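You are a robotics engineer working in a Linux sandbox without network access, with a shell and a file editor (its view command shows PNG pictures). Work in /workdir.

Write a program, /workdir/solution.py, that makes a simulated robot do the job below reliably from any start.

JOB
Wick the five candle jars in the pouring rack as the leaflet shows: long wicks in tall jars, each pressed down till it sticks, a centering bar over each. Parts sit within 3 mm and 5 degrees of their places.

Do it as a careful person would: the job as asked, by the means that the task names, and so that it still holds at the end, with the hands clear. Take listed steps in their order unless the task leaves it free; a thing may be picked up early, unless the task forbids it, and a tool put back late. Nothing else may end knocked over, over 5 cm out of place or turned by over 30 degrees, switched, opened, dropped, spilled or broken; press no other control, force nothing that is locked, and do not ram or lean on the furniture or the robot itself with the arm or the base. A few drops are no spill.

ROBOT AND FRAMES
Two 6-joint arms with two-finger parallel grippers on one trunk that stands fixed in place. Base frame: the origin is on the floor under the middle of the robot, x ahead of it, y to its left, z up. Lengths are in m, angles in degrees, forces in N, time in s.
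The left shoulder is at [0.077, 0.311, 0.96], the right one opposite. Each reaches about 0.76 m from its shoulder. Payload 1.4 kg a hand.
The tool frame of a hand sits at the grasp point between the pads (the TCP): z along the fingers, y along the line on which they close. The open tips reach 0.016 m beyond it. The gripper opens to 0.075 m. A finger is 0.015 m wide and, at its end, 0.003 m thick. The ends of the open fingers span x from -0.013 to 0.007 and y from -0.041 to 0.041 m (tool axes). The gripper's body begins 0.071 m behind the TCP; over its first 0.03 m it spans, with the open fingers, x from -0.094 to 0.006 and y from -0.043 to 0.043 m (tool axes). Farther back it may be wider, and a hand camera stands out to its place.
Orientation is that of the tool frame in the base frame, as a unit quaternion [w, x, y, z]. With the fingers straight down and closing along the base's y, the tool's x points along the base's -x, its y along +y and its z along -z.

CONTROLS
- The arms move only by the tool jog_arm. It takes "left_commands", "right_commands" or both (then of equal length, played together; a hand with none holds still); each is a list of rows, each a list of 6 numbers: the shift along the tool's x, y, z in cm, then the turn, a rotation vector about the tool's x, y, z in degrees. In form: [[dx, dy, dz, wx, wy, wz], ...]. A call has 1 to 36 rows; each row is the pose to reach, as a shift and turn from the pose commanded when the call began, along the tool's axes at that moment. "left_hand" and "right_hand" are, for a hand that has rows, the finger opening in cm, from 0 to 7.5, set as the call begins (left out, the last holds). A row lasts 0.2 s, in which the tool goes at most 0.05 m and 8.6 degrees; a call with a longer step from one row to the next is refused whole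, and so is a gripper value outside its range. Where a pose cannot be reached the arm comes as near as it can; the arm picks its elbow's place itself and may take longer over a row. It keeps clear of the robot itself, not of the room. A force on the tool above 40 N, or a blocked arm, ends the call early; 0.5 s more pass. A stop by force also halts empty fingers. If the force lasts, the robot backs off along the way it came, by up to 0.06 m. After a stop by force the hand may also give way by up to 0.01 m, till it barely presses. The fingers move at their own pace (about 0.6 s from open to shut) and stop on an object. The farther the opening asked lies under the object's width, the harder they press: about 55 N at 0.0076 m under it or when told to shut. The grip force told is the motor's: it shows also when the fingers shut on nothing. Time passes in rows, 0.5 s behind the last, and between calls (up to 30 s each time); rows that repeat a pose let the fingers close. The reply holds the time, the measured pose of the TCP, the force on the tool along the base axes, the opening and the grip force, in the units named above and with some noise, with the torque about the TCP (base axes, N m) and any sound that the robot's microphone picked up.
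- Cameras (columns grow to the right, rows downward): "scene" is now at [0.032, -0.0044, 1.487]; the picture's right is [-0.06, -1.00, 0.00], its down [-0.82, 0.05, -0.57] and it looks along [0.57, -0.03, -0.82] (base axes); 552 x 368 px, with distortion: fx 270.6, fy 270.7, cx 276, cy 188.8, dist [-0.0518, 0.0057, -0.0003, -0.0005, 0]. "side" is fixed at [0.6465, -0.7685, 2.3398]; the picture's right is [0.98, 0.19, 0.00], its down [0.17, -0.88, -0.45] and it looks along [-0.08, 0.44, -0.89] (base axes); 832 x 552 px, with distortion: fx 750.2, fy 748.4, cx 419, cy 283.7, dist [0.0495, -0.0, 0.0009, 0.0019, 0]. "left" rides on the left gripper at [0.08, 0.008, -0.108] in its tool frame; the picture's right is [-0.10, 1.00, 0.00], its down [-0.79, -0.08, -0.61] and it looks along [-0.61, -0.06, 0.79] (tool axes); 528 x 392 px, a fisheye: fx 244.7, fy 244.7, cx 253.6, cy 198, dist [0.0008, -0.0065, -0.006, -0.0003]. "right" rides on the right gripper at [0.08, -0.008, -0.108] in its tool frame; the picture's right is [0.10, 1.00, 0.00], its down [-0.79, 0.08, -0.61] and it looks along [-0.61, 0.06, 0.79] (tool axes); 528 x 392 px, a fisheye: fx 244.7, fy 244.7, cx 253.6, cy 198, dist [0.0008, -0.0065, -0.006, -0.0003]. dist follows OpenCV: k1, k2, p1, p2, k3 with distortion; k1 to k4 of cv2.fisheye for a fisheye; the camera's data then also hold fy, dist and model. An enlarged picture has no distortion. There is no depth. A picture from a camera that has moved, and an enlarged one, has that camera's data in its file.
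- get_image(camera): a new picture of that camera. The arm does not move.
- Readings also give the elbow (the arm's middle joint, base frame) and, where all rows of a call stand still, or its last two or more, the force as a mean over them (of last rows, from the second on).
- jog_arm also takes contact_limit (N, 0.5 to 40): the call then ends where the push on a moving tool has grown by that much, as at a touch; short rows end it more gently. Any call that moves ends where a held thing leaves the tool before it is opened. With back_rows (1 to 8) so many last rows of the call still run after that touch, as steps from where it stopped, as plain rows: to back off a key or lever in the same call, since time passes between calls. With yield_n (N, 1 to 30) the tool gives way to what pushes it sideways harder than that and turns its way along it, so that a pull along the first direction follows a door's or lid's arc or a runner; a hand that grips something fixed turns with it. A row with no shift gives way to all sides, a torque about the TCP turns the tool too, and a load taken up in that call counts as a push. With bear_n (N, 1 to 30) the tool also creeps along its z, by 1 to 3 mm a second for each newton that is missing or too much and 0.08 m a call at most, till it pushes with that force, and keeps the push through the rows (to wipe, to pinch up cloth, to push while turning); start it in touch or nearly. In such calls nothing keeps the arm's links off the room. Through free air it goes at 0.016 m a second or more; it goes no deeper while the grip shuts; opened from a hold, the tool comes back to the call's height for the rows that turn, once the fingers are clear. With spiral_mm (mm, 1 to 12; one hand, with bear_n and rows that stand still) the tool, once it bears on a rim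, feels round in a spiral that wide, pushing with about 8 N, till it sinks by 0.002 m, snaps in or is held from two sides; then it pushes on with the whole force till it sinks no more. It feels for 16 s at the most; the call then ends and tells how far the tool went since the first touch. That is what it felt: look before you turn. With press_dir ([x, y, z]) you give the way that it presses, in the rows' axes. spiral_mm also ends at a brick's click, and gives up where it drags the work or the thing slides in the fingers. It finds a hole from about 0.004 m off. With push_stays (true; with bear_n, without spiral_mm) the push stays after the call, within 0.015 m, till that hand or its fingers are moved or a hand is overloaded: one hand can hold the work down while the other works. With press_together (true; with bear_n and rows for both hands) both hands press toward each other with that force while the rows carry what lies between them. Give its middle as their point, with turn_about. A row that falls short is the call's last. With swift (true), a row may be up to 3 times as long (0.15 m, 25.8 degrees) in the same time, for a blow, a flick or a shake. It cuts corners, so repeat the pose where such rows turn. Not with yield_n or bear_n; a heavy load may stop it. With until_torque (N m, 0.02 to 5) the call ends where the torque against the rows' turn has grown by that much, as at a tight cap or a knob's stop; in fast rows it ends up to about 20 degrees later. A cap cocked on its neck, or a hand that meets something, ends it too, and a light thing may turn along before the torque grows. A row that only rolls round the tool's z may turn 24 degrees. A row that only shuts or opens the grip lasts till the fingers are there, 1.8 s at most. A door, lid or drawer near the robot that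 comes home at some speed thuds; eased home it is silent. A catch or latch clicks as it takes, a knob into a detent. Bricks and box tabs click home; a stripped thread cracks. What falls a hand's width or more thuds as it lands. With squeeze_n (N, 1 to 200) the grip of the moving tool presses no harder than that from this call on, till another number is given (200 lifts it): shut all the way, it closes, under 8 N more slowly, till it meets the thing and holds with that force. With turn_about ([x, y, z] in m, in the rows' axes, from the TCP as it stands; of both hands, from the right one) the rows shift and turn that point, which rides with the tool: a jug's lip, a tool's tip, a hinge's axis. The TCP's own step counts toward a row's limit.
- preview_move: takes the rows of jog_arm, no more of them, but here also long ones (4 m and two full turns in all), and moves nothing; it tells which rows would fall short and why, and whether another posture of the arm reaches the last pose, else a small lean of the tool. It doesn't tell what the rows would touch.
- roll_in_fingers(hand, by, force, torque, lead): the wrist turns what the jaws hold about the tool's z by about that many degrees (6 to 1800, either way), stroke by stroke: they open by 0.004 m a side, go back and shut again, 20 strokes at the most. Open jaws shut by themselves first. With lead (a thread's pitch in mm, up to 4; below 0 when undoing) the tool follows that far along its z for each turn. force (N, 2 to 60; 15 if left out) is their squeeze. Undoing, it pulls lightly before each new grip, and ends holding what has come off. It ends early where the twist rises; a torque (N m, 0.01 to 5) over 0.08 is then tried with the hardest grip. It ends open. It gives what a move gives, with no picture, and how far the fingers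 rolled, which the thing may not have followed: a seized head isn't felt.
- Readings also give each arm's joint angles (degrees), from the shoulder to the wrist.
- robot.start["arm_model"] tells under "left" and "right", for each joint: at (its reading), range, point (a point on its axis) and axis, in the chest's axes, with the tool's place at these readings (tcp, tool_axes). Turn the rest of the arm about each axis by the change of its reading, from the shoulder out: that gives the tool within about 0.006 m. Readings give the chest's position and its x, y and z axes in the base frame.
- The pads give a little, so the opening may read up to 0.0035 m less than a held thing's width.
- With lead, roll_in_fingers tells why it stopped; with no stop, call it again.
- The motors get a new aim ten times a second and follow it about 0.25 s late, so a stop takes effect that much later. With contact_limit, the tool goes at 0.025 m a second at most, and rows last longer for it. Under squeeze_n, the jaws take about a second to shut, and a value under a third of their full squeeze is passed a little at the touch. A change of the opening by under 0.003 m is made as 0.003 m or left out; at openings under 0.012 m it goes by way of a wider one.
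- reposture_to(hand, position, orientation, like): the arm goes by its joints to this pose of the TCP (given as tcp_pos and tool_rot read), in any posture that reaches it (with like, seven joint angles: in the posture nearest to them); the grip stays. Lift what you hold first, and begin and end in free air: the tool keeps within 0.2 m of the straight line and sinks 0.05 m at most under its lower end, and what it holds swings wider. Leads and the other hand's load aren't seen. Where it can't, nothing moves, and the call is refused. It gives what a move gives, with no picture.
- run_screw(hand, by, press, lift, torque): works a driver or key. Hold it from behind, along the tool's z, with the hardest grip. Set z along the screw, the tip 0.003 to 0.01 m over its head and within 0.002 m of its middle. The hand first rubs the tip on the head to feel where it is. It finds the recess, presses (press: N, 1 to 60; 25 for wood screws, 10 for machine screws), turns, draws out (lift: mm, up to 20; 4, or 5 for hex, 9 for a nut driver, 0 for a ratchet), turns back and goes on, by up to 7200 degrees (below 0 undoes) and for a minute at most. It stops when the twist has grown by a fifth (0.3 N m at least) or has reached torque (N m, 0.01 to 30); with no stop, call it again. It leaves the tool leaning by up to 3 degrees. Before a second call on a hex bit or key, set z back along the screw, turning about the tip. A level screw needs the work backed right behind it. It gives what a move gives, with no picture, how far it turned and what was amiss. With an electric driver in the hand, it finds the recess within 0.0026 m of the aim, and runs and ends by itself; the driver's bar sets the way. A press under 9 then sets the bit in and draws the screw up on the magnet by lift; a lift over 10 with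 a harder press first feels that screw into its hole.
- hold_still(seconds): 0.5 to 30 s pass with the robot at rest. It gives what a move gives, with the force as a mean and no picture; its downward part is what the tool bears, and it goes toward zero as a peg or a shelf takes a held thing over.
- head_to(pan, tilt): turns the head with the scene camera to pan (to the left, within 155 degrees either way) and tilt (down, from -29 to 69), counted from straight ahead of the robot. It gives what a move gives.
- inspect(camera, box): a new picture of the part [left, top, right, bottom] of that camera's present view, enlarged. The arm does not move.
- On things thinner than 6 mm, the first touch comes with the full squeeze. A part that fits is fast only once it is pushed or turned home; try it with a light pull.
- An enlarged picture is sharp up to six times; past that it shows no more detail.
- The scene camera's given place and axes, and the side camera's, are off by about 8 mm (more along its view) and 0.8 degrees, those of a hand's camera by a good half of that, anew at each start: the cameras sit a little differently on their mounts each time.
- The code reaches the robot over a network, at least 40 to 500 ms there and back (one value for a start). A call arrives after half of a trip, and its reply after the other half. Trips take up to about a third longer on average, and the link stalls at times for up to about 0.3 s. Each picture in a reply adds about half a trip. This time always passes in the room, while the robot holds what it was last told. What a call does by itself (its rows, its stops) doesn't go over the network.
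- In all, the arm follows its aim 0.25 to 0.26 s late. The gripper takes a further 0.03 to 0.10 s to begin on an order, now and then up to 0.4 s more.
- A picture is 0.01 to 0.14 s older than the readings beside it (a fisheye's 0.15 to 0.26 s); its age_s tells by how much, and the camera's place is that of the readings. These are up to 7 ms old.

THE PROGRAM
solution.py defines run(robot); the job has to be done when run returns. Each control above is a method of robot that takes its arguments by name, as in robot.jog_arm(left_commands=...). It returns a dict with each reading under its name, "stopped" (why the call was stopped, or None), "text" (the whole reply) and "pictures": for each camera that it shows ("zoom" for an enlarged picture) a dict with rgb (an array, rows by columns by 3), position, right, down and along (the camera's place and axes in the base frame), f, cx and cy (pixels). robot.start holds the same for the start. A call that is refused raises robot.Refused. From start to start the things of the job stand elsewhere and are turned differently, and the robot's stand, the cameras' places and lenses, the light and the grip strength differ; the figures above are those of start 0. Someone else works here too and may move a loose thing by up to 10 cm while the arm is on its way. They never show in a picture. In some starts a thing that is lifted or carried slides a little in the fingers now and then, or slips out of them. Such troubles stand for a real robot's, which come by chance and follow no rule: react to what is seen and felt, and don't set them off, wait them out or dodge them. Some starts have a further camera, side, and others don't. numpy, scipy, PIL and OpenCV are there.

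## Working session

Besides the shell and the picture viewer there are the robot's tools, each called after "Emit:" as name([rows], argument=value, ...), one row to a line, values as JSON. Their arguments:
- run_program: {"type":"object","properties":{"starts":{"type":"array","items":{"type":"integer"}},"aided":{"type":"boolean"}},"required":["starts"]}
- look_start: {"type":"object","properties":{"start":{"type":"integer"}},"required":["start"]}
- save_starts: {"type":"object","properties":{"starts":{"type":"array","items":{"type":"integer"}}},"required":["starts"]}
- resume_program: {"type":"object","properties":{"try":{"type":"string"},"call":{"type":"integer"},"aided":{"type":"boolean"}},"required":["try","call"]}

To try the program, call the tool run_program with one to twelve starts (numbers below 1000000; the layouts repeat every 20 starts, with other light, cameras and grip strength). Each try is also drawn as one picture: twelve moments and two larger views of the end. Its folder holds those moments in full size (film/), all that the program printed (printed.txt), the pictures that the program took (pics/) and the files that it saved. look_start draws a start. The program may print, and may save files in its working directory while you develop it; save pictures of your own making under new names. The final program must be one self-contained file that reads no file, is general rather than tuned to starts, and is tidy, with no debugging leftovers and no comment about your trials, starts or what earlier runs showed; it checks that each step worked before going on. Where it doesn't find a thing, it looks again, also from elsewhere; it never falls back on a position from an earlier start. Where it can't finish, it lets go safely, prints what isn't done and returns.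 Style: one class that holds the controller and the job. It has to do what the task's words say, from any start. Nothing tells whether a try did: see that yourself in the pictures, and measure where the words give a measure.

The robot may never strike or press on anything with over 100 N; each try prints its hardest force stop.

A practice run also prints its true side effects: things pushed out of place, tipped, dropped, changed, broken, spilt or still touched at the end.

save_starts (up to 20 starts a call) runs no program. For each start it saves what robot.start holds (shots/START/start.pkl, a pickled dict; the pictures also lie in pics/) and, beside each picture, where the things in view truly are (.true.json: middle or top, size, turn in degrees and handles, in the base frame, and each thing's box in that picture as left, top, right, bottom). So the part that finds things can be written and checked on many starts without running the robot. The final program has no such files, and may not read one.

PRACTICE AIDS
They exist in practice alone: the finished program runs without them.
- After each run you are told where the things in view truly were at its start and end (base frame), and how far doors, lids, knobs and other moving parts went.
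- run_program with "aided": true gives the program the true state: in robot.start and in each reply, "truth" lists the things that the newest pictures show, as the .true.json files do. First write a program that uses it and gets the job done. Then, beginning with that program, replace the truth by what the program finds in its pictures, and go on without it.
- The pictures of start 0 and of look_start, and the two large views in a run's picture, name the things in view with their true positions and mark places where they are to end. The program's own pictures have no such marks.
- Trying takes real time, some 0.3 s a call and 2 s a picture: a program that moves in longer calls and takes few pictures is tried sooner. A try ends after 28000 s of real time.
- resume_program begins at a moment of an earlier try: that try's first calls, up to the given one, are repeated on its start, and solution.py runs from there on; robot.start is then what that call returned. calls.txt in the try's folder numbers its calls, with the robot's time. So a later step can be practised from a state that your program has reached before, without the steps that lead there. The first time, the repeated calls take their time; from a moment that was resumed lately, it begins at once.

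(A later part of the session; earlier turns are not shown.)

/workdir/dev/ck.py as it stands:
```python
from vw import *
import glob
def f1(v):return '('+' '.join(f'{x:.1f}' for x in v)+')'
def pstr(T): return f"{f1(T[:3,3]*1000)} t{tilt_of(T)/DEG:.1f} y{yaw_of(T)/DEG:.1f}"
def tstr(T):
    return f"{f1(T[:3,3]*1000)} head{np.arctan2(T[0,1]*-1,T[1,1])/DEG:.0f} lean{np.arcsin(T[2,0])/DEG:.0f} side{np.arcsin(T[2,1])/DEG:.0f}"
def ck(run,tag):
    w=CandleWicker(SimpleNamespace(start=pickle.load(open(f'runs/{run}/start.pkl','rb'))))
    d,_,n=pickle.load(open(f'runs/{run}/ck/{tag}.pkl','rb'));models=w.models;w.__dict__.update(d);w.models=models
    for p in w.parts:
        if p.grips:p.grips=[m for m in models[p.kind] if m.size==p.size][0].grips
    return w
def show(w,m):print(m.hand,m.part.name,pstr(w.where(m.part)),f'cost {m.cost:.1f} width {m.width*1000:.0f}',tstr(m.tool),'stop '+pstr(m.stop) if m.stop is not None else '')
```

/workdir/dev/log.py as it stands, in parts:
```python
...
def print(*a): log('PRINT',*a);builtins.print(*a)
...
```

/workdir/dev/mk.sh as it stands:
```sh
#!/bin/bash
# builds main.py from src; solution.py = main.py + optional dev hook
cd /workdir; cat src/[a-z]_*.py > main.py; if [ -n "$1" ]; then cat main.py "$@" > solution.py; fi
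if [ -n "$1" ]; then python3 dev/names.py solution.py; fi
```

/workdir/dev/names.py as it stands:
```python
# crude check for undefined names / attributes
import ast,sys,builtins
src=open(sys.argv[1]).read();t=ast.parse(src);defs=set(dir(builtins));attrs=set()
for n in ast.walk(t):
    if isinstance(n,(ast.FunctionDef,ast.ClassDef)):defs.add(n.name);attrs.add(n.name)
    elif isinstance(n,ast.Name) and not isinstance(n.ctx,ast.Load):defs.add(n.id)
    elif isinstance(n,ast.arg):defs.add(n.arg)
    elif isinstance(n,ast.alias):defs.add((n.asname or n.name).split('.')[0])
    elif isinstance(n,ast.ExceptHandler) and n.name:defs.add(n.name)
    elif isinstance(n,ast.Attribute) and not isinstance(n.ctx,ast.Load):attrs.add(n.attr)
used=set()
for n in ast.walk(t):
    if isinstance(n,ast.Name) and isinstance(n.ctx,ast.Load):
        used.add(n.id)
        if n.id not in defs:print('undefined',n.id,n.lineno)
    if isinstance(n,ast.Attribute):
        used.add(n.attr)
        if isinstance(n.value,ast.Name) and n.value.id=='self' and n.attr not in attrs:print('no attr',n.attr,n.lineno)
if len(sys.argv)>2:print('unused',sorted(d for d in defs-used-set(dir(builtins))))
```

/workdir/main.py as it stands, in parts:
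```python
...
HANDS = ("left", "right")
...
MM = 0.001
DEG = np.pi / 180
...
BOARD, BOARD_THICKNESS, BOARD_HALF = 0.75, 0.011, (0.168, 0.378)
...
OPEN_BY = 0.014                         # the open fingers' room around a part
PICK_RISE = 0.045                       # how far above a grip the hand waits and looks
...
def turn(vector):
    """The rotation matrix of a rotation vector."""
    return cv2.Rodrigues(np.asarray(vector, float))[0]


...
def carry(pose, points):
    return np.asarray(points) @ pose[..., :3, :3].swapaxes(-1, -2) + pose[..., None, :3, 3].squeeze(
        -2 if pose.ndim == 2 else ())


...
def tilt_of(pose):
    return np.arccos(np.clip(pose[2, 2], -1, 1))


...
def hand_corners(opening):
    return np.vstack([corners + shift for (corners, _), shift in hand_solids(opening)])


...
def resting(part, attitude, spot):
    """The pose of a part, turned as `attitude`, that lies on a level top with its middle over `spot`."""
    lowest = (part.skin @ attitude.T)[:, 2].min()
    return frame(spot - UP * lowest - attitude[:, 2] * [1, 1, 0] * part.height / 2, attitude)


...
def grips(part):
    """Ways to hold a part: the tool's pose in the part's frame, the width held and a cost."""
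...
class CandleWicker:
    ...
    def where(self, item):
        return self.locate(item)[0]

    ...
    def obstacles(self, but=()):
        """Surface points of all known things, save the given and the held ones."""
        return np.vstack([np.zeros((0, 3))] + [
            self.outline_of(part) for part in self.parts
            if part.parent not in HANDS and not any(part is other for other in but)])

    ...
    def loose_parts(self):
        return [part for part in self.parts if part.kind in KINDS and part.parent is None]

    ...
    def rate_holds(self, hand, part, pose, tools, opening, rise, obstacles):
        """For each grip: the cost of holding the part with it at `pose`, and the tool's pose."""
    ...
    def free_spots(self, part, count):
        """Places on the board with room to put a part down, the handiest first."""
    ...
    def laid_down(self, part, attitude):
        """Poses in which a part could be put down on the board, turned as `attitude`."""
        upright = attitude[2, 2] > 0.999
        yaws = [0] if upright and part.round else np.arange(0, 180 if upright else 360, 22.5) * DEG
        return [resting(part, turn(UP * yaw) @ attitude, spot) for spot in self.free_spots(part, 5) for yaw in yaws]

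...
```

```bash
cd /workdir && cat src/b_vision.py src/c_filter.py; cat dev/log.py
```

```text
# ---------------------------------------------------------------- pictures

def camera_pose(picture):
    axes = np.c_[picture["right"], picture["down"], picture["along"]]
    return frame(picture["position"], Rotation.from_matrix(axes).as_matrix())


def project(picture, camera, points):
    """The pixels at which a camera at this pose sees the points."""
    x, y, z = np.moveaxis((points - camera[:3, 3]) @ camera[:3, :3], -1, 0)
    if picture.get("model") == "fisheye":
        off_axis = np.maximum(np.hypot(x, y), 1e-9)
        angle = np.arctan2(off_axis, z)
        bent = np.minimum(angle, 1.3) ** 2
        scale = angle * np.polyval([*picture["dist"][::-1], 1], bent) / off_axis
    else:
        scale = 1 / np.maximum(z, 1e-3)
    return np.stack([picture["cx"] + picture["f"] * x * scale,
                     picture["cy"] + picture["f"] * y * scale], axis=-1)


def picture_size(picture):
    return np.array(picture["rgb"].shape[1::-1])


def in_picture(picture, pixels):
    return ((pixels > 3) & (pixels < picture_size(picture) - 4)).all(-1)


def sample(image, pixels):
    pixels = pixels.astype(np.float32)
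    return cv2.remap(image, pixels[..., 0], pixels[..., 1], cv2.INTER_LINEAR,
                     borderMode=cv2.BORDER_REPLICATE)


def edge_field(image, floor):
    """Edge strength (0 to 1) times the cosine and sine of twice the edge normal's angle."""
    across = cv2.Sobel(image, cv2.CV_32F, 1, 0, scale=1 / 8)
    down = cv2.Sobel(image, cv2.CV_32F, 0, 1, scale=1 / 8)
    xx, yy, xy = (across ** 2).sum(2), (down ** 2).sum(2), (across * down).sum(2)
    return np.dstack([xx - yy, 2 * xy]) / (xx + yy + floor ** 2)[..., None]


def edge_maps(view, shrink):
    """How well an edge of each of 12 directions fits at each pixel of the shrunk picture."""
    if shrink not in view.maps:
        small, free = (cv2.resize(image, None, fx=1 / shrink, fy=1 / shrink, interpolation=cv2.INTER_AREA)
                       for image in (view.image, view.free))
        field = edge_field(small, 0.03) * free[..., None]
        field[[0, -1]] = field[:, [0, -1]] = 0
        strength = np.linalg.norm(field, axis=2)
        angles = np.arange(12) * np.pi / 6
        view.maps[shrink] = np.array([
            np.maximum(2 * (field @ np.float32([np.cos(a), np.sin(a)])) - strength, -0.3 * strength)
            for a in angles])
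    return view.maps[shrink]


def outline_scores(view, pixels, normals, shrink):
    """How well outlines lie on edges; `pixels` is indexed by point, outline and coordinate."""
    maps = edge_maps(view, shrink)
    spots = (pixels.astype(np.float32) + 0.5) / shrink - 0.5
    direction = np.round(np.arctan2(normals[:, 1], normals[:, 0]) * 12 / np.pi).astype(int) % 12
    spots[..., 1] = spots[..., 1].clip(0, maps.shape[1] - 1) + direction[:, None] * maps.shape[1]
    return cv2.remap(maps.reshape(-1, maps.shape[2]), spots, None, cv2.INTER_NEAREST).mean(0)


def square_grid(reach, pitch):
    steps = np.arange(-np.ceil(reach / pitch), np.ceil(reach / pitch) + 1) * pitch
    return np.stack(np.meshgrid(steps, steps), axis=2).reshape(-1, 2).astype(np.float32)


def best_shift(view, seen, reach, shrink):
    """The shift in the picture, up to `reach` pixels, that lays an outline best on edges."""
    every, shifts = 1 + len(seen.pixels) // 90, square_grid(min(reach, 85 * shrink), shrink)
    scores = outline_scores(view, seen.pixels[::every, None] + shifts, seen.normals[::every], shrink)
    return scores.max(), shifts[scores.argmax()]


def is_fallen_wick(part, pose):
    """Such a wick's tab mirrors the board; it is known by the bright line of its cord."""
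    return part.kind == "wick" and tilt_of(pose) > 60 * DEG


def swatch_of(part, pose):
    """The world points at which a part's colour is judged."""
    if is_fallen_wick(part, pose):
        return carry(pose, np.outer(np.linspace(0.015, part.height - 0.005, 8), UP))
    return carry(pose, part.swatch)


def off_colour(view, part, pose, pixels):
    """How far the colours at some pixels lie outside a part's range."""
    if is_fallen_wick(part, pose):
        return np.maximum(0.08 - sample(view.ridges, pixels), 0)
    warmth = sample(view.warmth, pixels)
    return np.maximum(np.maximum(part.warmth[0] - warmth, warmth - part.warmth[1]), 0)


def colour_error(view, fit):
    if len(fit.swatch) < 3:
        return 0.0
    return np.median(off_colour(view, fit.part, fit.pose, project(view.picture, fit.camera, fit.swatch)[None]))


def own_edges(view, fit):
    """For each edge point of a fit, how well it is found on an edge that no other part has claimed."""
    return fit.support * sample(view.free, project(view.picture, fit.camera, fit.points)[None])[0]


def merit(view, fit):
    """How sure it is that a fit shows a part: its edges have to show in every direction."""
    found, normals = own_edges(view, fit), fit.normals
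    shares = np.linalg.eigvals(np.linalg.solve(normals.T @ normals + 2 * np.eye(2), normals.T * found @ normals))
    least = min(found.mean(), shares.real.min() + 0.15)
    return least * min(1, fit.share + 0.4) - 0.002 * fit.strain - 3 * colour_error(view, fit)


def evidence(view, fit):
    """How much of a picture a fit explains; of rival fits, the right one explains most."""
    return (own_edges(view, fit) - 0.38).sum() - 0.3 * fit.strain


def edge_peaks(view, pixels, normals, reach):
    """Edges along each normal: half-pixel offsets, strengths (0 to 1) and exact offsets."""
    offsets = np.arange(-2 * reach - 3, 2 * reach + 4) / 2
    line = pixels[:, None] + offsets[:, None] * normals[:, None]
    along = normals[:, None, ::-1] * [1, -1]
    profile = sum(sample(view.image, line + k * along) for k in (-3, -1.5, 0, 1.5, 3)) / 5
    slope = np.linalg.norm(profile[:, 3:] - profile[:, :-3], axis=2) / 1.5
    before, here, after = slope[:, :-2], slope[:, 1:-1], slope[:, 2:]
    offsets = offsets[1:-4] + 0.75
    strength = np.where((here >= before) & (here > after), here ** 2 / (here ** 2 + view.grain ** 2), 0)
    exact = offsets + 0.25 * (before - after) / np.minimum(before - 2 * here + after, -1e-9)
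    return offsets, strength, np.where(strength > 0, exact, offsets)


def settle(peaks, slopes, noise, prior, pull, starts, widths):
    """Pull trial twists onto the nearest edges, ever more sharply; return the best.

    `slopes` tells how each edge point moves along its normal with a twist. Also returns
    each point's edge offset and its support (0 to 1) at the best twist.
    """
    offsets, strength, exact = peaks
    points, twists = np.arange(len(slopes)), starts
    products = (slopes[:, :, None] * slopes[:, None, :]).reshape(-1, 36)

    def lookup(table):
        index = np.round((twists @ slopes.T - offsets[0]) * 2).astype(int)
        return table[points, np.clip(index, 0, len(offsets) - 1)]

    for width in widths:
        mass, moment = (gaussian_filter1d(table, 2 * width, axis=1, mode="constant") * 5 * width
                        for table in (strength, strength * exact))
        target, support = moment / np.maximum(mass, 1e-9), np.minimum(mass, 1)
        for _ in range(3):
            weight = lookup(support) / (noise ** 2 + 2 * max(width - widths[-1], 0) ** 2)
            normal = (weight @ products).reshape(-1, 6, 6) + prior
            right = (weight * lookup(target)) @ slopes + prior @ pull
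            twists = np.linalg.solve(normal, right[..., None])[..., 0]
    strain = (((twists - pull) @ prior) * (twists - pull)).sum(1)
    best = np.argmax(lookup(support).mean(1) - 0.004 * strain)
    return twists[best], lookup(target)[best], lookup(support)[best]


class CandleWicker:
    """The controller and the job."""

    def __init__(self, robot):
        self.robot = robot
        self.reply = robot.start
        self.random = np.random.default_rng(0)
        self.parts = []
        self.rack = None
        self.board = None
        self.stations = [{} for _ in LEAFLET_ORDER]
        self.models = {kind: [new_part(kind, size) for size in ((None,) if kind == "bar" else JAR_HEIGHT)]
                       for kind in KINDS}
        self.wanted = Counter(name_of(kind, size) for kind in KINDS for size in LEAFLET_ORDER)
        self.looked_at = []             # spots of the bench, and the directions they were seen along
        self.leads = []                 # where missing parts were last
        self.fallen = None              # a part that has just slipped out of a hand
        self.doubted = None             # a station at which something may have gone wrong
        self.attempt = None             # the hand and tool pose of the present step
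        self.mishaps = []               # those of the steps that failed
        self.failures = Counter()
        self.sounds = []                # heard during the present step
        self.arms = {}
        self.unrest = 0                 # seconds to wait till a picture shows the arms at rest
        size = len(ARM_SPREAD)
        self.state = np.zeros(2 * size)
        self.covariance = np.diag(np.tile(ARM_SPREAD, 2) ** 2)
        for number, hand in enumerate(HANDS):
            arm = self.arms[hand] = arm_geometry(robot.start, hand)
            arm.states = np.arange(size) + number * size
            arm.reading = arm.command = self.reading(hand)
            arm.opening = robot.start[f"{hand}_width"]
            arm.holding = None
            arm.trim = np.zeros(6)
            arm.lens = robot.start["pictures"][hand]
            arm.mount = inverse(arm.reading) @ camera_pose(arm.lens)
            self.state[arm.states[SAG]] = USUAL_SAG

    # ------------------------------------------------------------ the filter

    def reading(self, hand):
        w, x, y, z = self.reply[f"{hand}_tool_rot"]
        return frame(self.reply[f"{hand}_tcp_pos"], Rotation.from_quat([x, y, z, w]).as_matrix())

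    def true_tool(self, hand, reading):
        """Where the tool truly is at a reading, and how that depends on the state."""
        arm = self.arms[hand]
        own = self.state[arm.states]
        joints = backward(arm, reading[None])[0][0]
        nominal, points, axes = forward(arm, joints)
        load = (np.cross(carry(nominal, [0, 0, -0.1]) - points, -UP) * axes).sum(1)[1:5]
        tool, points, axes = forward(arm, joints + own[OFFSET] + np.r_[0, own[SAG] * load, 0])
        tool = tool @ inverse(nominal) @ reading @ frame(own[TIP])
        foot = frame(arm.points[0])
        tool = nudged(nudged(foot, own[BASE]) @ inverse(foot) @ tool, own[PLAY])
        by_joint = np.vstack([np.cross(axes, tool[:3, 3] - own[BASE][:3] - points).T, axes.T])
        slopes = np.zeros((6, len(self.state)))
        slopes[:, arm.states] = np.hstack([
            by_joint, by_joint[:, 1:5] * load, lever(tool[:3, 3] - arm.points[0]),
            twice(tool[:3, :3])[:, :3], np.zeros((6, 6)), np.eye(6)])
        return tool, slopes

    def chained(self, parent, pose, states):
        """A frame given in its parent's frame: its world pose and dependence on the state."""
        origin, parent_slopes = self.locate(parent)
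        world = origin @ pose
        slopes = lever(world[:3, 3] - origin[:3, 3]) @ parent_slopes
        slopes[:, states] += twice(origin[:3, :3])
        return world, slopes

    def locate(self, item):
        """World pose, and its dependence on the state, of a part, a hand or the world (None)."""
        if item is None:
            return np.eye(4), np.zeros((6, len(self.state)))
        if isinstance(item, str):
            return self.true_tool(item, self.arms[item].reading)
        return self.chained(item.parent, nudged(item.pose, self.state[item.states]), item.states)

    def where(self, item):
        return self.locate(item)[0]

    def camera(self, hand):
        arm = self.arms[hand]
        states = arm.states[MOUNT]
        return self.chained(hand, nudged(arm.mount, self.state[states]), states)

    def relative(self, hand, item):
        """The camera's pose, an item's pose, and how the item moves as that camera sees it."""
        (camera, camera_slopes), (pose, slopes) = self.camera(hand), self.locate(item)
        return camera, pose, slopes - lever(pose[:3, 3] - camera[:3, 3]) @ camera_slopes

    def add_part(self, part, pose, spread):
        """Enter a part at a world pose, or start its estimate afresh there."""
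        if not hasattr(part, "states"):
            part.states = np.arange(6) + len(self.state)
            self.state = np.r_[self.state, np.zeros(6)]
            self.covariance = np.pad(self.covariance, (0, 6))
        if not any(part is known for known in self.parts):
            self.parts.append(part)
        part.pose, part.parent, part.play, part.flat = pose, None, NUDGE, not part.grips
        self.state[part.states] = 0
        self.covariance[part.states] = self.covariance[:, part.states] = 0
        self.loosen(part, spread)

    def loosen(self, part, spread, axes=np.eye(3)):
        """Allow for a part having moved by `spread` along and about the given world axes."""
        mapping = twice(self.where(part.parent)[:3, :3].T @ axes) * np.array(spread)
        self.covariance[np.ix_(part.states, part.states)] += mapping @ mapping.T

    def attach(self, part, parent):
        """From now on the part moves with `parent`."""
        (pose, slopes), (origin, parent_slopes) = self.locate(part), self.locate(parent)
        mapping = np.eye(len(self.state))
        mapping[part.states] = twice(origin[:3, :3].T) @ (
            slopes - lever(pose[:3, 3] - origin[:3, 3]) @ parent_slopes)
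        self.covariance = mapping @ self.covariance @ mapping.T
        part.pose, part.parent, part.flat = inverse(origin) @ pose, parent, False
        self.state[part.states] = 0

    def correct(self, measure):
        """An iterated Kalman step; `measure` gives errors of unit spread and their slopes."""
        before = self.state.copy()
        for _ in range(3):
            error, slopes = measure()
            error = error + slopes @ (self.state - before)
            shared = self.covariance @ slopes.T
            gain = shared @ np.linalg.inv(slopes @ shared + np.eye(len(error)))
            self.state = before + gain @ error
        self.covariance -= gain @ shared.T
        self.covariance = (self.covariance + self.covariance.T) / 2
        for part in self.parts:
            twist, axis = self.state[part.states], part.pose[:3, 2]
            twist[3:] -= part.round * axis * (axis @ twist[3:])
            part.pose = nudged(part.pose, twist)
            self.state[part.states] = 0

    def constrain(self, part, support, pose, spread):
        """The part lies at `pose` in the frame of `support`, within `spread` per axis."""
        def measure():
            (actual, slopes), (origin, origin_slopes) = self.locate(part), self.locate(support)
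            weights = twice(origin[:3, :3].T) / np.array(spread)[:, None]
            slopes = slopes - lever(actual[:3, 3] - origin[:3, 3]) @ origin_slopes
            return weights @ twist_between(actual, origin @ pose), weights @ slopes
< truncated lines 309-374 >
... face the camera."""
        eye = carry(inverse(pose), camera[:3, 3])
        points, facing = outline(part.edges, eye)
        if part.kind != "fingers":
            facing &= ~hidden_by_part(part, eye, points, own=True)
        points, tangents = carry(pose, points[facing]), part.edges[facing, 3:6] @ pose[:3, :3].T
        pixels = project(view.picture, camera, points)
        along = project(view.picture, camera, points + 1e-4 * tangents) - pixels
        shown = in_picture(view.picture, pixels)
        if hidden is not None and shown.any():
            shown[shown] = ~hidden(camera[:3, 3], points[shown])
        return SimpleNamespace(points=points[shown], pixels=pixels[shown], share=shown.mean(),
                               normals=unit(along[shown, ::-1] * [1, -1]),
                               numbers=part.edges[facing, -1][shown].astype(int))

    def pixel_slopes(self, view, camera, pose, points):
        """How the points' pixels move with a twist of the part."""
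        pixels = project(view.picture, camera, points)
        by_shift = np.stack([project(view.picture, camera, points + 1e-5 * axis) - pixels
                             for axis in np.eye(3)], axis=2) / 1e-5
        return np.concatenate([by_shift, np.cross((points - pose[:3, 3])[:, None], by_shift)], axis=2)

    def refine(self, view, camera, part, pose, expected, spread, reach, hidden):
        """Fit a part's edges from a pose that is within `reach` pixels of the truth."""
        prior = np.linalg.inv(spread)
        for trials, reach in ((40, reach), (12, min(reach, 4)), (1, 2)):
            seen = self.seen_edges(view, camera, part, pose, hidden)
            count = len(seen.points)
            if count < 15:
                return None
            slopes = np.einsum("ni,nij->nj", seen.normals, self.pixel_slopes(view, camera, pose, seen.points))
            scale = np.linalg.norm(slopes[:, :3], axis=1)
            noise = np.hypot(0.25, 0.08 * MM * scale) * np.sqrt(max(count / 25, 1))
            width = float(np.clip(0.2 * MM * np.median(scale), 0.7, 1.6))
            scatter = np.linalg.inv(prior + 15 * slopes.T @ slopes / count / reach ** 2)
            starts = self.random.normal(size=(trials, 6)) @ np.linalg.cholesky(scatter).T
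            starts[0] = 0
            widths = [w for w in (reach / 3, reach / 5) if w > width] + [width]
            twist, target, support = settle(edge_peaks(view, seen.pixels, seen.normals, int(reach) + 3),
                                            slopes, noise, prior, twist_between(pose, expected), starts, widths)
            pose = nudged(pose, twist)
        # Besides the noise of its points, each edge as a whole may lie a little off the model.
        weights = np.sqrt(support) / noise
        bias = np.eye(seen.numbers.max() + 1)[seen.numbers] * (weights * np.hypot(0.2, 0.15 * MM * scale))[:, None]
        sizes = (bias ** 2).sum(0)
        rows = np.c_[slopes, target - slopes @ twist] * weights[:, None]
        rows -= bias @ (((1 - (1 + sizes) ** -0.5) / np.maximum(sizes, 1e-12))[:, None] * (bias.T @ rows))
        left, values, right = np.linalg.svd(rows[:, :6], full_matrices=False)
        strain, swatch = twist_between(expected, pose), swatch_of(part, pose)
        if hidden is not None:
            swatch = swatch[in_picture(view.picture, project(view.picture, camera, swatch))
                            & ~hidden(camera[:3, 3], swatch)]
        return SimpleNamespace(pose=pose, camera=camera, quality=support.mean(), share=seen.share,
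                               strain=strain @ prior @ strain, weights=values[:, None] * right,
                               error=left.T @ rows[:, 6], points=seen.points, support=support, part=part,
                               expected=expected, spread=spread, swatch=swatch, normals=seen.normals)

    def match(self, view, camera, part, guess, spread, hidden):
        """The best fit of a part near a guessed pose, or None if it is out of sight."""
        points = self.seen_edges(view, camera, part, guess, None).points
        if len(points) < 15:
            return None
        moves = self.pixel_slopes(view, camera, guess, points[::4])
        mean = moves.mean(0)
        shift_spread = mean @ spread @ mean.T
        by_shift = spread @ mean.T @ np.linalg.inv(shift_spread)
        rest = spread - by_shift @ mean @ spread
        reach = 3 * np.sqrt(np.linalg.eigvalsh(shift_spread)[-1])
        warp = 2.5 * np.sqrt(np.einsum("nij,jk,nik->n", moves, rest, moves).mean())
        if max(reach, warp) < 8:
            return self.refine(view, camera, part, guess, guess, spread, max(reach, warp, 4), hidden)
        size = np.ptp(project(view.picture, camera, points), axis=0).max()
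        shrink, trials = int(np.clip(max(reach / 25, size / 130), 1, 6)), []
        for number in range(int(np.clip((warp / shrink) ** 2, 1, 80))):
            twist = self.random.multivariate_normal(np.zeros(6), rest, check_valid="ignore")
            pose = nudged(guess, twist) if number else guess
            seen = self.seen_edges(view, camera, part, pose, hidden)
            if len(seen.pixels) >= 15:
                score, shift = best_shift(view, seen, reach, shrink)
                trials.append((score, nudged(pose, by_shift @ shift)))
        fits = [self.refine(view, camera, part, pose, guess, spread,
                            np.clip(warp, 2 + shrink, 4 + 2.5 * shrink), hidden)
                for _, pose in sorted(trials, key=lambda trial: -trial[0])[:4]]
        return max(filter(None, fits), key=lambda fit: fit.quality - 0.004 * fit.strain, default=None)

    def misfit(self, hand, item, fit):
        """How a fit differs from the filter's estimate: errors of unit spread and their slopes."""
        camera, pose, slopes = self.relative(hand, item)
        weights = fit.weights @ twice(fit.camera[:3, :3] @ camera[:3, :3].T)
        seen = camera @ inverse(fit.camera) @ fit.pose
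        return weights @ twist_between(pose, seen) + fit.error, weights @ slopes

    def surprise(self, hand, item, fit):
        error, slopes = self.misfit(hand, item, fit)
        return error @ np.linalg.solve(slopes @ self.covariance @ slopes.T + np.eye(6), error)

    def absorb(self, hand, item, fit):
        """Feed a fit of a part, or of the hand's own fingers, to the filter."""
        self.correct(lambda: self.misfit(hand, item, fit))

    def fit_known(self, view, item, model=None, slack=np.repeat([0.15 * MM, 0.15 * DEG], 3)):
        """Fit a part (or another model in the item's place) where the filter expects it."""
        camera, pose, slopes = self.relative(view.hand, item)
        spread = 2 * slopes @ self.covariance @ slopes.T + np.diag(slack ** 2)
        hidden = None if item in HANDS else self.screens(but=item)
        return self.match(view, camera, model or item, pose, spread, hidden)

# ---- dev logging
import pickle, time, builtins, traceback, os
np.set_printoptions(precision=2,suppress=True,linewidth=220)
_out=open('out.txt','w');_t0=time.time();_n=[0,0];os.makedirs('views',exist_ok=True);os.makedirs('ck',exist_ok=True);_cur=[None,[]]
DEV_FAILS,DEV_TIME=12,9000
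def log(*a): builtins.print(*a,file=_out,flush=True)
def print(*a): log('PRINT',*a);builtins.print(*a)
def f1(v):return '('+' '.join(f'{x:.1f}' for x in v)+')'
def pstr(T): return f"{f1(T[:3,3]*1000)} t{tilt_of(T)/DEG:.1f} y{yaw_of(T)/DEG:.1f}"
def tstr(T):
    x=-T[:3,0];return f"{f1(T[:3,3]*1000)} head{np.arctan2(T[0,1]*-1,T[1,1])/DEG:.0f} lean{np.arcsin(T[2,0])/DEG:.0f} side{np.arcsin(T[2,1])/DEG:.0f}"
def _flush():
    v,fits=_cur
    if v is not None:
        p=dict(v.picture);p['rgb']=cv2.imencode('.jpg',p['rgb'],[1,96,cv2.IMWRITE_JPEG_SAMPLING_FACTOR,cv2.IMWRITE_JPEG_SAMPLING_FACTOR_444])[1]
        pickle.dump(dict(pic=p,hand=v.hand,fits=fits,snap=v.snap,note=getattr(v,'note',None)),open(f'views/{v.n:04d}.pkl','wb'))
    _cur[:]=[None,[]]
def slim(f):return SimpleNamespace(pose=f.pose,camera=f.camera,points=f.points.astype(np.float32),support=f.support.astype(np.float32),quality=f.quality)
def wrap(name):
    def deco(f):
        old=getattr(CandleWicker,name);setattr(CandleWicker,name,lambda s,*a,**k:f(old,s,*a,**k))
    return deco
def snap(s):
    return dict(state=s.state.copy(),cov=s.covariance.astype(np.float32),parts=[(p.kind,p.size,p.pose,(p.parent if p.parent is None or isinstance(p.parent,str) else ([i for i,q in enumerate(s.parts) if q is p.parent]+[None])[0]),p.states,False,p.play) for p in s.parts],arms={h:(a.reading,a.opening) for h,a in s.arms.items()})
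@wrap('new_view')
def _(old,s,hand,picture):
    _flush();v=old(s,hand,picture);_n[1]+=1;v.n=_n[1];v.snap=snap(s);_cur[0]=v;log(f"    view {v.n} {hand} f{picture['f']:.0f} grain {v.grain:.3f} call {s.robot.n}");return v
@wrap('track')
def _(old,s,view,part,*a,**k):
    T=s.where(part);rec=[];m=s.match
    def mm(*x):
        f=m(*x);rec.append(f);return f
    s.match=mm
    try:r=old(s,view,part,*a,**k)
    finally:del s.match
    d=twist_between(T,s.where(part))
    for f in rec:
        if f is not None and view is _cur[0]:_cur[1].append((part.kind,part.size,slim(f)))
    if r is not None or part.parent is not None or a or k:log(f"      {part.name}: {r}",' '.join('-' if f is None else f'q{f.quality:.2f}/s{f.strain:.0f}/v{f.share:.2f}' for f in rec),'d',f1(d[:3]*1000),f1(d[3:]/DEG),'now',pstr(s.where(part)))
    return r
@wrap('jog')
def _(old,s,hand,commands,**k):
    r=old(s,hand,commands,**k);a=s.arms[hand];d=twist_between(commands[-1],a.reading);R=s.reply
    log(f"    jog {hand} n{len(commands)} {k or ''} t{R['clock']:.0f} at",f1(s.where(hand)[:3,3]*1000),'lag',f1(d[:3]*1000),f1(d[3:]/DEG),'F',f1(R[hand+'_contact_force']),'w',R[hand+'_width'],'STOPPED '+r if r else '')
    extra=[l for l in R['text'].split('\n') if l.strip() and not l.startswith(('clock','left','right','chest','head pan')) and 'stops so far' not in l]
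    if extra:log('       TEXT',' | '.join(extra)[:400])
    return r
@wrap('steer')
def _(old,s,hand,tool,*a,**k):
    r=old(s,hand,tool,*a,**k);d=twist_between(tool,s.where(hand));log('      err',f1(d[:3]*1000),f1(d[3:]/DEG),'push',*a[:1],'trim',f1(s.arms[hand].trim[:3]*1000));return r
def _short(x):
    if isinstance(x,(str,int,bool,np.bool_)):return str(x)
    if isinstance(x,float):return f'{x:.4f}'
    if isinstance(x,np.ndarray) and x.shape==(4,4):return tstr(x) if x[2,2]<-.1 else pstr(x)
    if hasattr(x,'eyes'):return x.part.name+f' rise {x.rise*1000:.1f}'
    return getattr(x,'name','')
for _name in('travel','park','pick','release','put_down','insert','post_watch','study_rack','lift','bring','sink','bear_down','press_home','seat_part','sticks','check_station','lose','register','trace_fall','empty_hand','confirm','fill','spot_rack','find_board',"check_length","verify","forget",'calibrate_camera','back_off'):
    def _mk(name):
        @wrap(name)
        def _(old,s,*a,**k):
            log(('' if name in('fill','check_station') else '  ')+name.upper(),*map(_short,a),f'[{time.time()-_t0:.0f}s t{s.reply["clock"]:.0f}]');r=old(s,*a,**k)
            if name in('sink','sticks','seat_part','press_home'):log('  ->',name,r,f'risen {s.risen(a[0])*1000:.1f}')
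            elif name in('pick','check_station','confirm','calibrate_camera'):log('  ->',name,r)
            elif name=='spot_rack':log('  ->',name,r,r and pstr(s.where(s.rack)))
            elif name=='find_board':log('  ->',name,r,r and pstr(s.where(s.board)))
            return r
    _mk(_name)
@wrap('note_slide')
def _(old,s,task,*a):
    r=old(s,task,*a)
    if r>0:log(f'    slid {r*1000:.1f}')
    return r
@wrap('plan_move')
def _(old,s,*a):
    t=time.time();m=old(s,*a);log(f'  PLAN {m.hand} {m.part.name} at',pstr(s.where(m.part)),f'cost {m.cost:.1f} width {m.width*1000:.0f} tool',tstr(m.tool),'stop '+pstr(m.stop) if m.stop is not None else '',f'{time.time()-t:.0f}s');return m
@wrap('sits_well')
def _(old,s,part,station):
    r=old(s,part,station);log('  SITS',part.name,station,r,s.seat_error(part,station)/[MM,DEG]);return r
@wrap('note_failure')
def _(old,s,step,error,*a):
    log('FAILURE',step,repr(error),' < '.join(f'{f.name}:{f.lineno}' for f in traceback.extract_tb(error.__traceback__)[::-1] if f.name not in('_','<lambda>')));return old(s,step,error,*a)
def arms_report(s):
    for h in HANDS:x=s.state[s.arms[h].states];log(h,x[:10]/DEG,x[10:13]/MM,x[13:16]/DEG,x[TIP]/MM,x[MOUNT]*np.repeat([1000,57.3],3))
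class Proxy:
    def __init__(s,r):s._r=r;s.start=r.start;s.Refused=r.Refused;s.n=0;s.spent=Counter()
    def __getattr__(s,k):
        f=getattr(s._r,k)
        def g(*a,**kw):
            s.n+=1;t=time.time();r=f(*a,**kw);s.spent[k]+=time.time()-t
            if r.get('truth') and r.get('pictures'):
                s.truth=r['truth'];pickle.dump((s.n,r['truth']),open('truth.pkl','ab'))
            return r
        return g
def checkpoint(s,tag,**extra):
    r=s.robot;s.robot=None;rep=s.reply;s.reply={k:v for k,v in rep.items() if k not in('pictures','truth')}
    pickle.dump((s.__dict__,extra,r.n),open(f'ck/{tag}.pkl','wb'));s.robot=r;s.reply=rep;log('CHECKPOINT',tag,'call',r.n)
def restore(robot,path):
    d,extra,n=pickle.load(open(path,'rb'));s=CandleWicker(robot);s.__dict__.update(d);s.robot=Proxy(robot);s.robot.n=n;return s,extra
@wrap('put_right')
def _(old,s):
    checkpoint(s,str(s.robot.n))
    if sum(s.failures.values())>DEV_FAILS or time.time()-_t0>DEV_TIME:raise KeyError('dev cap')
    return old(s)
@wrap('survey')
def _(old,s):
    if getattr(s,'resumed',False):return
    old(s);arms_report(s)
    for p in s.parts:log(p.name,pstr(s.where(p)),getattr(p,"sure",""))
    checkpoint(s,'survey')
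@wrap('search_patch')
def _(old,s,middle,models,effort):
    log('  SEARCH_PATCH',f1(middle*1000),[m.name for m in models],effort,f'[{time.time()-_t0:.0f}s]');return old(s,middle,models,effort)
@wrap('look_over')
def _(old,s,hand,middle,*a):
    v=old(s,hand,middle,*a);log('  look_over',hand,f1(middle*1000),'none' if v is None else '')
    if v is not None:v.note=middle
    return v
@wrap('enter')
def _(old,s,hand,fit,belief):
    p=old(s,hand,fit,belief);log('    ENTER',p.name,f'{belief:.2f}',pstr(s.where(p)));_cur[1].append((p.kind,p.size,slim(fit)));return p
@wrap('absorb')
def _(old,s,hand,item,fit):
    if isinstance(item,str):log('    fingers',f'q{fit.quality:.2f}');_cur[1].append(('fingers',None,slim(fit)))
    return old(s,hand,item,fit)
def go(s):
    try:s.work()
    except Exception: log('CRASH',traceback.format_exc());builtins.print(traceback.format_exc())
    try:s.finish()
    except Exception: log('CRASH',traceback.format_exc());builtins.print(traceback.format_exc())
    _flush();arms_report(s);log('END',dict(s.failures),f'[{time.time()-_t0:.0f}s t{s.reply["clock"]:.0f} calls {s.robot.n}]',{k:round(v) for k,v in s.robot.spent.items()},'cpu',round(time.process_time()))
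def run(robot):
    pickle.dump(robot.start,open('start.pkl','wb'));go(CandleWicker(Proxy(robot)))
```

```bash
cd /workdir && export OMP_NUM_THREADS=1 && bash dev/mk.sh && cat > /tmp/t2.py <<'E'
import sys;sys.path[:0]=['dev','.']
from ck import *
w=ck('015_start7',883);w.mishaps=[]
bar=[p for p in w.loose_parts() if p.kind=='bar' and tilt_of(w.where(p))>2][0]
print(pstr(w.where(bar)))
spots=w.free_spots(bar,5);print(np.array(spots))
for roll in (180,105,90,15,0):
    print('roll',roll)
    for n in (9,10,11):
        way=bar.grips[n]
        pose=resting(bar,turn([roll*DEG,0,0]),spots[0])
        T=pose@way.tools
        lean=np.round(np.arcsin(T[:,2,0])/DEG).astype(int)
        ok=T[:,2,2]<0
        c=hand_corners(way.width+OPEN_BY);z=carry(T,c)[...,2]-BOARD
        tips=c[:,2]>0
        good=ok&(z[:,tips].min(1)>1.2*MM)&(z[:,~tips].min(1)>3*MM)
        print(' grip',n,'all',sorted(lean[ok])[::2],'\n     board-clear',sorted(lean[good]))
        cost=np.full(len(T),np.inf)
        for stop in w.laid_down(bar,turn([roll*DEG,0,0])):
            for h in HANDS:
                cost=np.minimum(cost,w.rate_holds(h,bar,stop,way.tools,way.width+OPEN_BY,PICK_RISE,w.obstacles(but=[bar]))[0])
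        print('     reach',[(int(l),round(float(k),1)) for l,k in sorted(zip(lean[np.isfinite(cost)],cost[np.isfinite(cost)]))])
E
python /tmp/t2.py
```

```text
(287.6 61.4 753.1) t179.5 y97.3
[[ 0.38  0.01  0.75]
 [ 0.36 -0.04  0.75]
 [ 0.36  0.06  0.75]
 [ 0.43  0.01  0.75]
 [ 0.41 -0.04  0.75]]
roll 180
 grip 9 all [np.int64(-85), np.int64(-75), np.int64(-65), np.int64(-55), np.int64(-45), np.int64(-35), np.int64(-25), np.int64(-15), np.int64(-5), np.int64(5), np.int64(15), np.int64(25), np.int64(35), np.int64(45), np.int64(55), np.int64(65), np.int64(75), np.int64(85)] 
     board-clear []
     reach []
 grip 10 all [np.int64(-85), np.int64(-75), np.int64(-65), np.int64(-55), np.int64(-45), np.int64(-35), np.int64(-25), np.int64(-15), np.int64(-5), np.int64(5), np.int64(15), np.int64(25), np.int64(35), np.int64(45), np.int64(55), np.int64(65), np.int64(75), np.int64(85)] 
     board-clear []
     reach []
 grip 11 all [np.int64(-85), np.int64(-75), np.int64(-65), np.int64(-55), np.int64(-45), np.int64(-35), np.int64(-25), np.int64(-15), np.int64(-5), np.int64(5), np.int64(15), np.int64(25), np.int64(35), np.int64(45), np.int64(55), np.int64(65), np.int64(75), np.int64(85)] 
     board-clear [np.int64(-5), np.int64(0), np.int64(5), np.int64(10), np.int64(15)]
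     reach [(-5, 0.0), (0, 0.0), (5, 0.0), (10, 0.0), (15, 0.1)]
roll 105
 grip 9 all [np.int64(-85), np.int64(-75), np.int64(-65), np.int64(-55), np.int64(-45), np.int64(-35), np.int64(-25), np.int64(-15), np.int64(-5), np.int64(5), np.int64(15), np.int64(25), np.int64(35), np.int64(45), np.int64(55), np.int64(65), np.int64(75), np.int64(85)] 
     board-clear [np.int64(-5), np.int64(0), np.int64(5), np.int64(10), np.int64(15), np.int64(20), np.int64(25), np.int64(30), np.int64(35)]
     reach [(-10, 1.9), (-5, 0.0), (-5, 0.7), (0, 0.0), (0, 0.4), (5, 0.0), (5, 0.3), (10, 0.0), (10, 0.2), (15, 0.1), (15, 0.1), (20, 0.0), (20, 0.2), (25, 0.0), (25, 0.2), (30, 0.0), (30, 0.4), (35, 0.0), (35, 0.9), (40, 1.7)]
 grip 10 all [np.int64(-85), np.int64(-75), np.int64(-65), np.int64(-55), np.int64(-45), np.int64(-35), np.int64(-25), np.int64(-15), np.int64(-5), np.int64(5), np.int64(15), np.int64(25), np.int64(35), np.int64(45), np.int64(55), np.int64(65), np.int64(75), np.int64(85)] 
     board-clear [np.int64(-40), np.int64(-35), np.int64(-30), np.int64(-25), np.int64(-20), np.int64(-15), np.int64(-10), np.int64(-5), np.int64(0), np.int64(5), np.int64(10), np.int64(15), np.int64(20), np.int64(25), np.int64(30), np.int64(35)]
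     reach [(-40, 0.6), (-35, 0.5), (-30, 0.4), (-25, 0.3), (-20, 0.2), (-15, 0.1), (-10, 0.0), (-10, 1.5), (-5, 0.0), (-5, 0.6), (0, 0.0), (0, 0.4), (5, 0.0), (5, 0.3), (10, 0.0), (10, 0.2), (15, 0.1), (15, 0.1), (20, 0.0), (20, 0.2), (25, 0.0), (25, 0.2), (30, 0.0), (30, 0.4), (35, 0.0), (35, 0.6), (40, 0.0), (40, 1.4), (45, 0.1), (50, 0.2), (55, 0.3), (60, 0.4), (65, 0.5), (70, 0.6)]
 grip 11 all [np.int64(-85), np.int64(-75), np.int64(-65), np.int64(-55), np.int64(-45), np.int64(-35), np.int64(-25), np.int64(-15), np.int64(-5), np.int64(5), np.int64(15), np.int64(25), np.int64(35), np.int64(45), np.int64(55), np.int64(65), np.int64(75), np.int64(85)] 
     board-clear [np.int64(-45), np.int64(-40), np.int64(-35), np.int64(-30), np.int64(-25), np.int64(-20), np.int64(-15), np.int64(-10), np.int64(-5), np.int64(0), np.int64(5), np.int64(10), np.int64(15), np.int64(20), np.int64(25), np.int64(30), np.int64(35)]
     reach [(-50, 1.1), (-45, 0.8), (-40, 0.6), (-35, 0.5), (-30, 0.4), (-25, 0.3), (-20, 0.2), (-15, 0.1), (-10, 0.0), (-10, 1.3), (-5, 0.0), (-5, 0.5), (0, 0.0), (0, 0.4), (5, 0.0), (5, 0.3), (10, 0.0), (10, 0.2), (15, 0.1), (15, 0.1), (20, 0.0), (20, 0.2), (25, 0.0), (25, 0.2), (30, 0.0), (30, 0.4), (35, 0.0), (35, 0.5), (40, 0.0), (40, 1.2), (45, 0.1), (50, 0.2), (55, 0.3), (60, 0.4), (65, 0.5), (70, 0.6), (75, 0.8), (80, 1.1)]
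roll 90
 grip 9 all [np.int64(-85), np.int64(-75), np.int64(-65), np.int64(-55), np.int64(-45), np.int64(-35), np.int64(-25), np.int64(-15), np.int64(-5), np.int64(5), np.int64(15), np.int64(25), np.int64(35), np.int64(45), np.int64(55), np.int64(65), np.int64(75), np.int64(85)] 
     board-clear [np.int64(0), np.int64(5), np.int64(10), np.int64(15), np.int64(20), np.int64(25), np.int64(30), np.int64(35)]
     reach [(-40, 2.2), (-35, 0.8), (-30, 0.4), (-25, 0.2), (-20, 0.2), (-15, 0.1), (-10, 0.0), (-5, 0.0), (0, 0.0), (0, 0.0), (5, 0.0), (10, 0.0), (15, 0.1), (20, 0.2), (25, 0.2), (30, 0.4), (35, 1.0), (40, 1.9)]
 grip 10 all [np.int64(-85), np.int64(-75), np.int64(-65), np.int64(-55), np.int64(-45), np.int64(-35), np.int64(-25), np.int64(-15), np.int64(-5), np.int64(5), np.int64(15), np.int64(25), np.int64(35), np.int64(45), np.int64(55), np.int64(65), np.int64(75), np.int64(85)] 
     board-clear [np.int64(-25), np.int64(-20), np.int64(-15), np.int64(-10), np.int64(-5), np.int64(0), np.int64(5), np.int64(10), np.int64(15), np.int64(20), np.int64(25), np.int64(30), np.int64(35)]
     reach [(-40, 1.8), (-35, 0.6), (-30, 0.4), (-25, 0.2), (-25, 0.2), (-20, 0.2), (-20, 0.2), (-15, 0.1), (-15, 0.1), (-10, 0.0), (-10, 0.0), (-5, 0.0), (-5, 0.0), (0, 0.0), (0, 0.0), (5, 0.0), (5, 0.0), (10, 0.0), (10, 0.0), (15, 0.1), (15, 0.1), (20, 0.2), (20, 0.2), (25, 0.2), (25, 0.3), (30, 0.4), (35, 0.7), (40, 1.6)]
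 grip 11 all [np.int64(-85), np.int64(-75), np.int64(-65), np.int64(-55), np.int64(-45), np.int64(-35), np.int64(-25), np.int64(-15), np.int64(-5), np.int64(5), np.int64(15), np.int64(25), np.int64(35), np.int64(45), np.int64(55), np.int64(65), np.int64(75), np.int64(85)] 
     board-clear [np.int64(-45), np.int64(-40), np.int64(-35), np.int64(-30), np.int64(-25), np.int64(-20), np.int64(-15), np.int64(-10), np.int64(-5), np.int64(0), np.int64(5), np.int64(10), np.int64(15), np.int64(20), np.int64(25), np.int64(30), np.int64(35)]
     reach [(-50, 1.2), (-45, 0.8), (-40, 0.6), (-40, 1.5), (-35, 0.5), (-35, 0.5), (-30, 0.4), (-30, 0.4), (-25, 0.2), (-25, 0.2), (-20, 0.2), (-20, 0.2), (-15, 0.1), (-15, 0.1), (-10, 0.0), (-10, 0.0), (-5, 0.0), (-5, 0.0), (0, 0.0), (0, 0.0), (5, 0.0), (5, 0.0), (10, 0.0), (10, 0.0), (15, 0.1), (15, 0.1), (20, 0.2), (20, 0.2), (25, 0.2), (25, 0.3), (30, 0.4), (30, 0.4), (35, 0.5), (35, 0.6), (40, 0.6), (40, 1.4), (45, 0.8), (50, 1.2)]
roll 15
 grip 9 all [np.int64(-85), np.int64(-75), np.int64(-65), np.int64(-55), np.int64(-45), np.int64(-35), np.int64(-25), np.int64(-15), np.int64(-5), np.int64(5), np.int64(15), np.int64(25), np.int64(35), np.int64(45), np.int64(55), np.int64(65), np.int64(75), np.int64(85)] 
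     board-clear [np.int64(-30), np.int64(-25), np.int64(-20), np.int64(-15), np.int64(-10), np.int64(-5), np.int64(0), np.int64(5), np.int64(10), np.int64(15), np.int64(20), np.int64(25), np.int64(30), np.int64(35)]
     reach [(-60, 0.4), (-55, 0.3), (-50, 0.2), (-45, 0.1), (-40, 0.0), (-35, 0.0), (-30, 0.0), (-25, 0.0), (-20, 0.0), (-15, 0.1), (-10, 0.0), (-5, 0.0), (0, 0.0), (5, 0.0), (10, 0.0), (15, 0.1), (20, 0.2), (25, 0.3), (30, 0.4), (35, 0.6), (40, 1.2)]
 grip 10 all [np.int64(-85), np.int64(-75), np.int64(-65), np.int64(-55), np.int64(-45), np.int64(-35), np.int64(-25), np.int64(-15), np.int64(-5), np.int64(5), np.int64(15), np.int64(25), np.int64(35), np.int64(45), np.int64(55), np.int64(65), np.int64(75), np.int64(85)] 
     board-clear [np.int64(-45), np.int64(-40), np.int64(-35), np.int64(-30), np.int64(-25), np.int64(-20), np.int64(-15), np.int64(-10), np.int64(-5), np.int64(0), np.int64(5), np.int64(10), np.int64(15), np.int64(20), np.int64(25), np.int64(30), np.int64(35)]
     reach [(-80, 1.1), (-75, 0.8), (-70, 0.6), (-65, 0.5), (-60, 0.4), (-55, 0.3), (-50, 0.2), (-45, 0.1), (-40, 0.0), (-35, 0.0), (-30, 0.0), (-25, 0.0), (-20, 0.0), (-15, 0.1), (-10, 0.0), (-5, 0.0), (0, 0.0), (5, 0.0), (10, 0.0), (15, 0.1), (20, 0.2), (25, 0.3), (30, 0.4), (35, 0.5), (40, 1.0), (45, 3.0)]
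 grip 11 all [np.int64(-85), np.int64(-75), np.int64(-65), np.int64(-55), np.int64(-45), np.int64(-35), np.int64(-25), np.int64(-15), np.int64(-5), np.int64(5), np.int64(15), np.int64(25), np.int64(35), np.int64(45), np.int64(55), np.int64(65), np.int64(75), np.int64(85)] 
     board-clear [np.int64(-45), np.int64(-40), np.int64(-35), np.int64(-30), np.int64(-25), np.int64(-20), np.int64(-15), np.int64(-10), np.int64(-5), np.int64(0), np.int64(5), np.int64(10), np.int64(15), np.int64(20), np.int64(25), np.int64(30), np.int64(35), np.int64(40)]
     reach [(-80, 1.0), (-75, 0.8), (-70, 0.6), (-65, 0.5), (-60, 0.4), (-55, 0.3), (-50, 0.2), (-45, 0.1), (-40, 0.0), (-35, 0.0), (-30, 0.0), (-25, 0.0), (-20, 0.0), (-15, 0.1), (-10, 0.0), (-5, 0.0), (0, 0.0), (5, 0.0), (10, 0.0), (15, 0.1), (20, 0.2), (25, 0.3), (30, 0.4), (35, 0.5), (40, 0.9), (45, 2.5)]
roll 0
 grip 9 all [np.int64(-85), np.int64(-75), np.int64(-65), np.int64(-55), np.int64(-45), np.int64(-35), np.int64(-25), np.int64(-15), np.int64(-5), np.int64(5), np.int64(15), np.int64(25), np.int64(35), np.int64(45), np.int64(55), np.int64(65), np.int64(75), np.int64(85)] 
     board-clear [np.int64(-10), np.int64(-5), np.int64(0), np.int64(5), np.int64(10), np.int64(15), np.int64(20), np.int64(25), np.int64(30), np.int64(35)]
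     reach [(-10, 0.0), (-5, 0.0), (0, 0.0), (5, 0.0), (10, 0.0), (15, 0.1), (20, 0.2), (25, 0.2), (30, 0.4), (35, 0.8), (40, 1.7)]
 grip 10 all [np.int64(-85), np.int64(-75), np.int64(-65), np.int64(-55), np.int64(-45), np.int64(-35), np.int64(-25), np.int64(-15), np.int64(-5), np.int64(5), np.int64(15), np.int64(25), np.int64(35), np.int64(45), np.int64(55), np.int64(65), np.int64(75), np.int64(85)] 
     board-clear [np.int64(-45), np.int64(-40), np.int64(-35), np.int64(-30), np.int64(-25), np.int64(-20), np.int64(-15), np.int64(-10), np.int64(-5), np.int64(0), np.int64(5), np.int64(10), np.int64(15), np.int64(20), np.int64(25), np.int64(30), np.int64(35)]
     reach [(-45, 0.8), (-40, 0.6), (-35, 0.5), (-30, 0.4), (-25, 0.3), (-20, 0.2), (-15, 0.1), (-10, 0.0), (-5, 0.0), (0, 0.0), (5, 0.0), (10, 0.0), (15, 0.1), (20, 0.2), (25, 0.2), (30, 0.4), (35, 0.6), (40, 1.4)]
 grip 11 all [np.int64(-85), np.int64(-75), np.int64(-65), np.int64(-55), np.int64(-45), np.int64(-35), np.int64(-25), np.int64(-15), np.int64(-5), np.int64(5), np.int64(15), np.int64(25), np.int64(35), np.int64(45), np.int64(55), np.int64(65), np.int64(75), np.int64(85)] 
     board-clear [np.int64(-45), np.int64(-40), np.int64(-35), np.int64(-30), np.int64(-25), np.int64(-20), np.int64(-15), np.int64(-10), np.int64(-5), np.int64(0), np.int64(5), np.int64(10), np.int64(15), np.int64(20), np.int64(25), np.int64(30), np.int64(35)]
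     reach [(-50, 1.1), (-45, 0.8), (-40, 0.6), (-35, 0.5), (-30, 0.4), (-25, 0.3), (-20, 0.2), (-15, 0.1), (-10, 0.0), (-5, 0.0), (0, 0.0), (5, 0.0), (10, 0.0), (15, 0.1), (20, 0.2), (25, 0.2), (30, 0.4), (35, 0.5), (40, 1.2), (45, 3.5)]/tmp/t2.py:13: RuntimeWarning: invalid value encountered in arcsin
  lean=np.round(np.arcsin(T[:,2,0])/DEG).astype(int)
/tmp/t2.py:13: RuntimeWarning: invalid value encountered in cast
  lean=np.round(np.arcsin(T[:,2,0])/DEG).astype(int)
```

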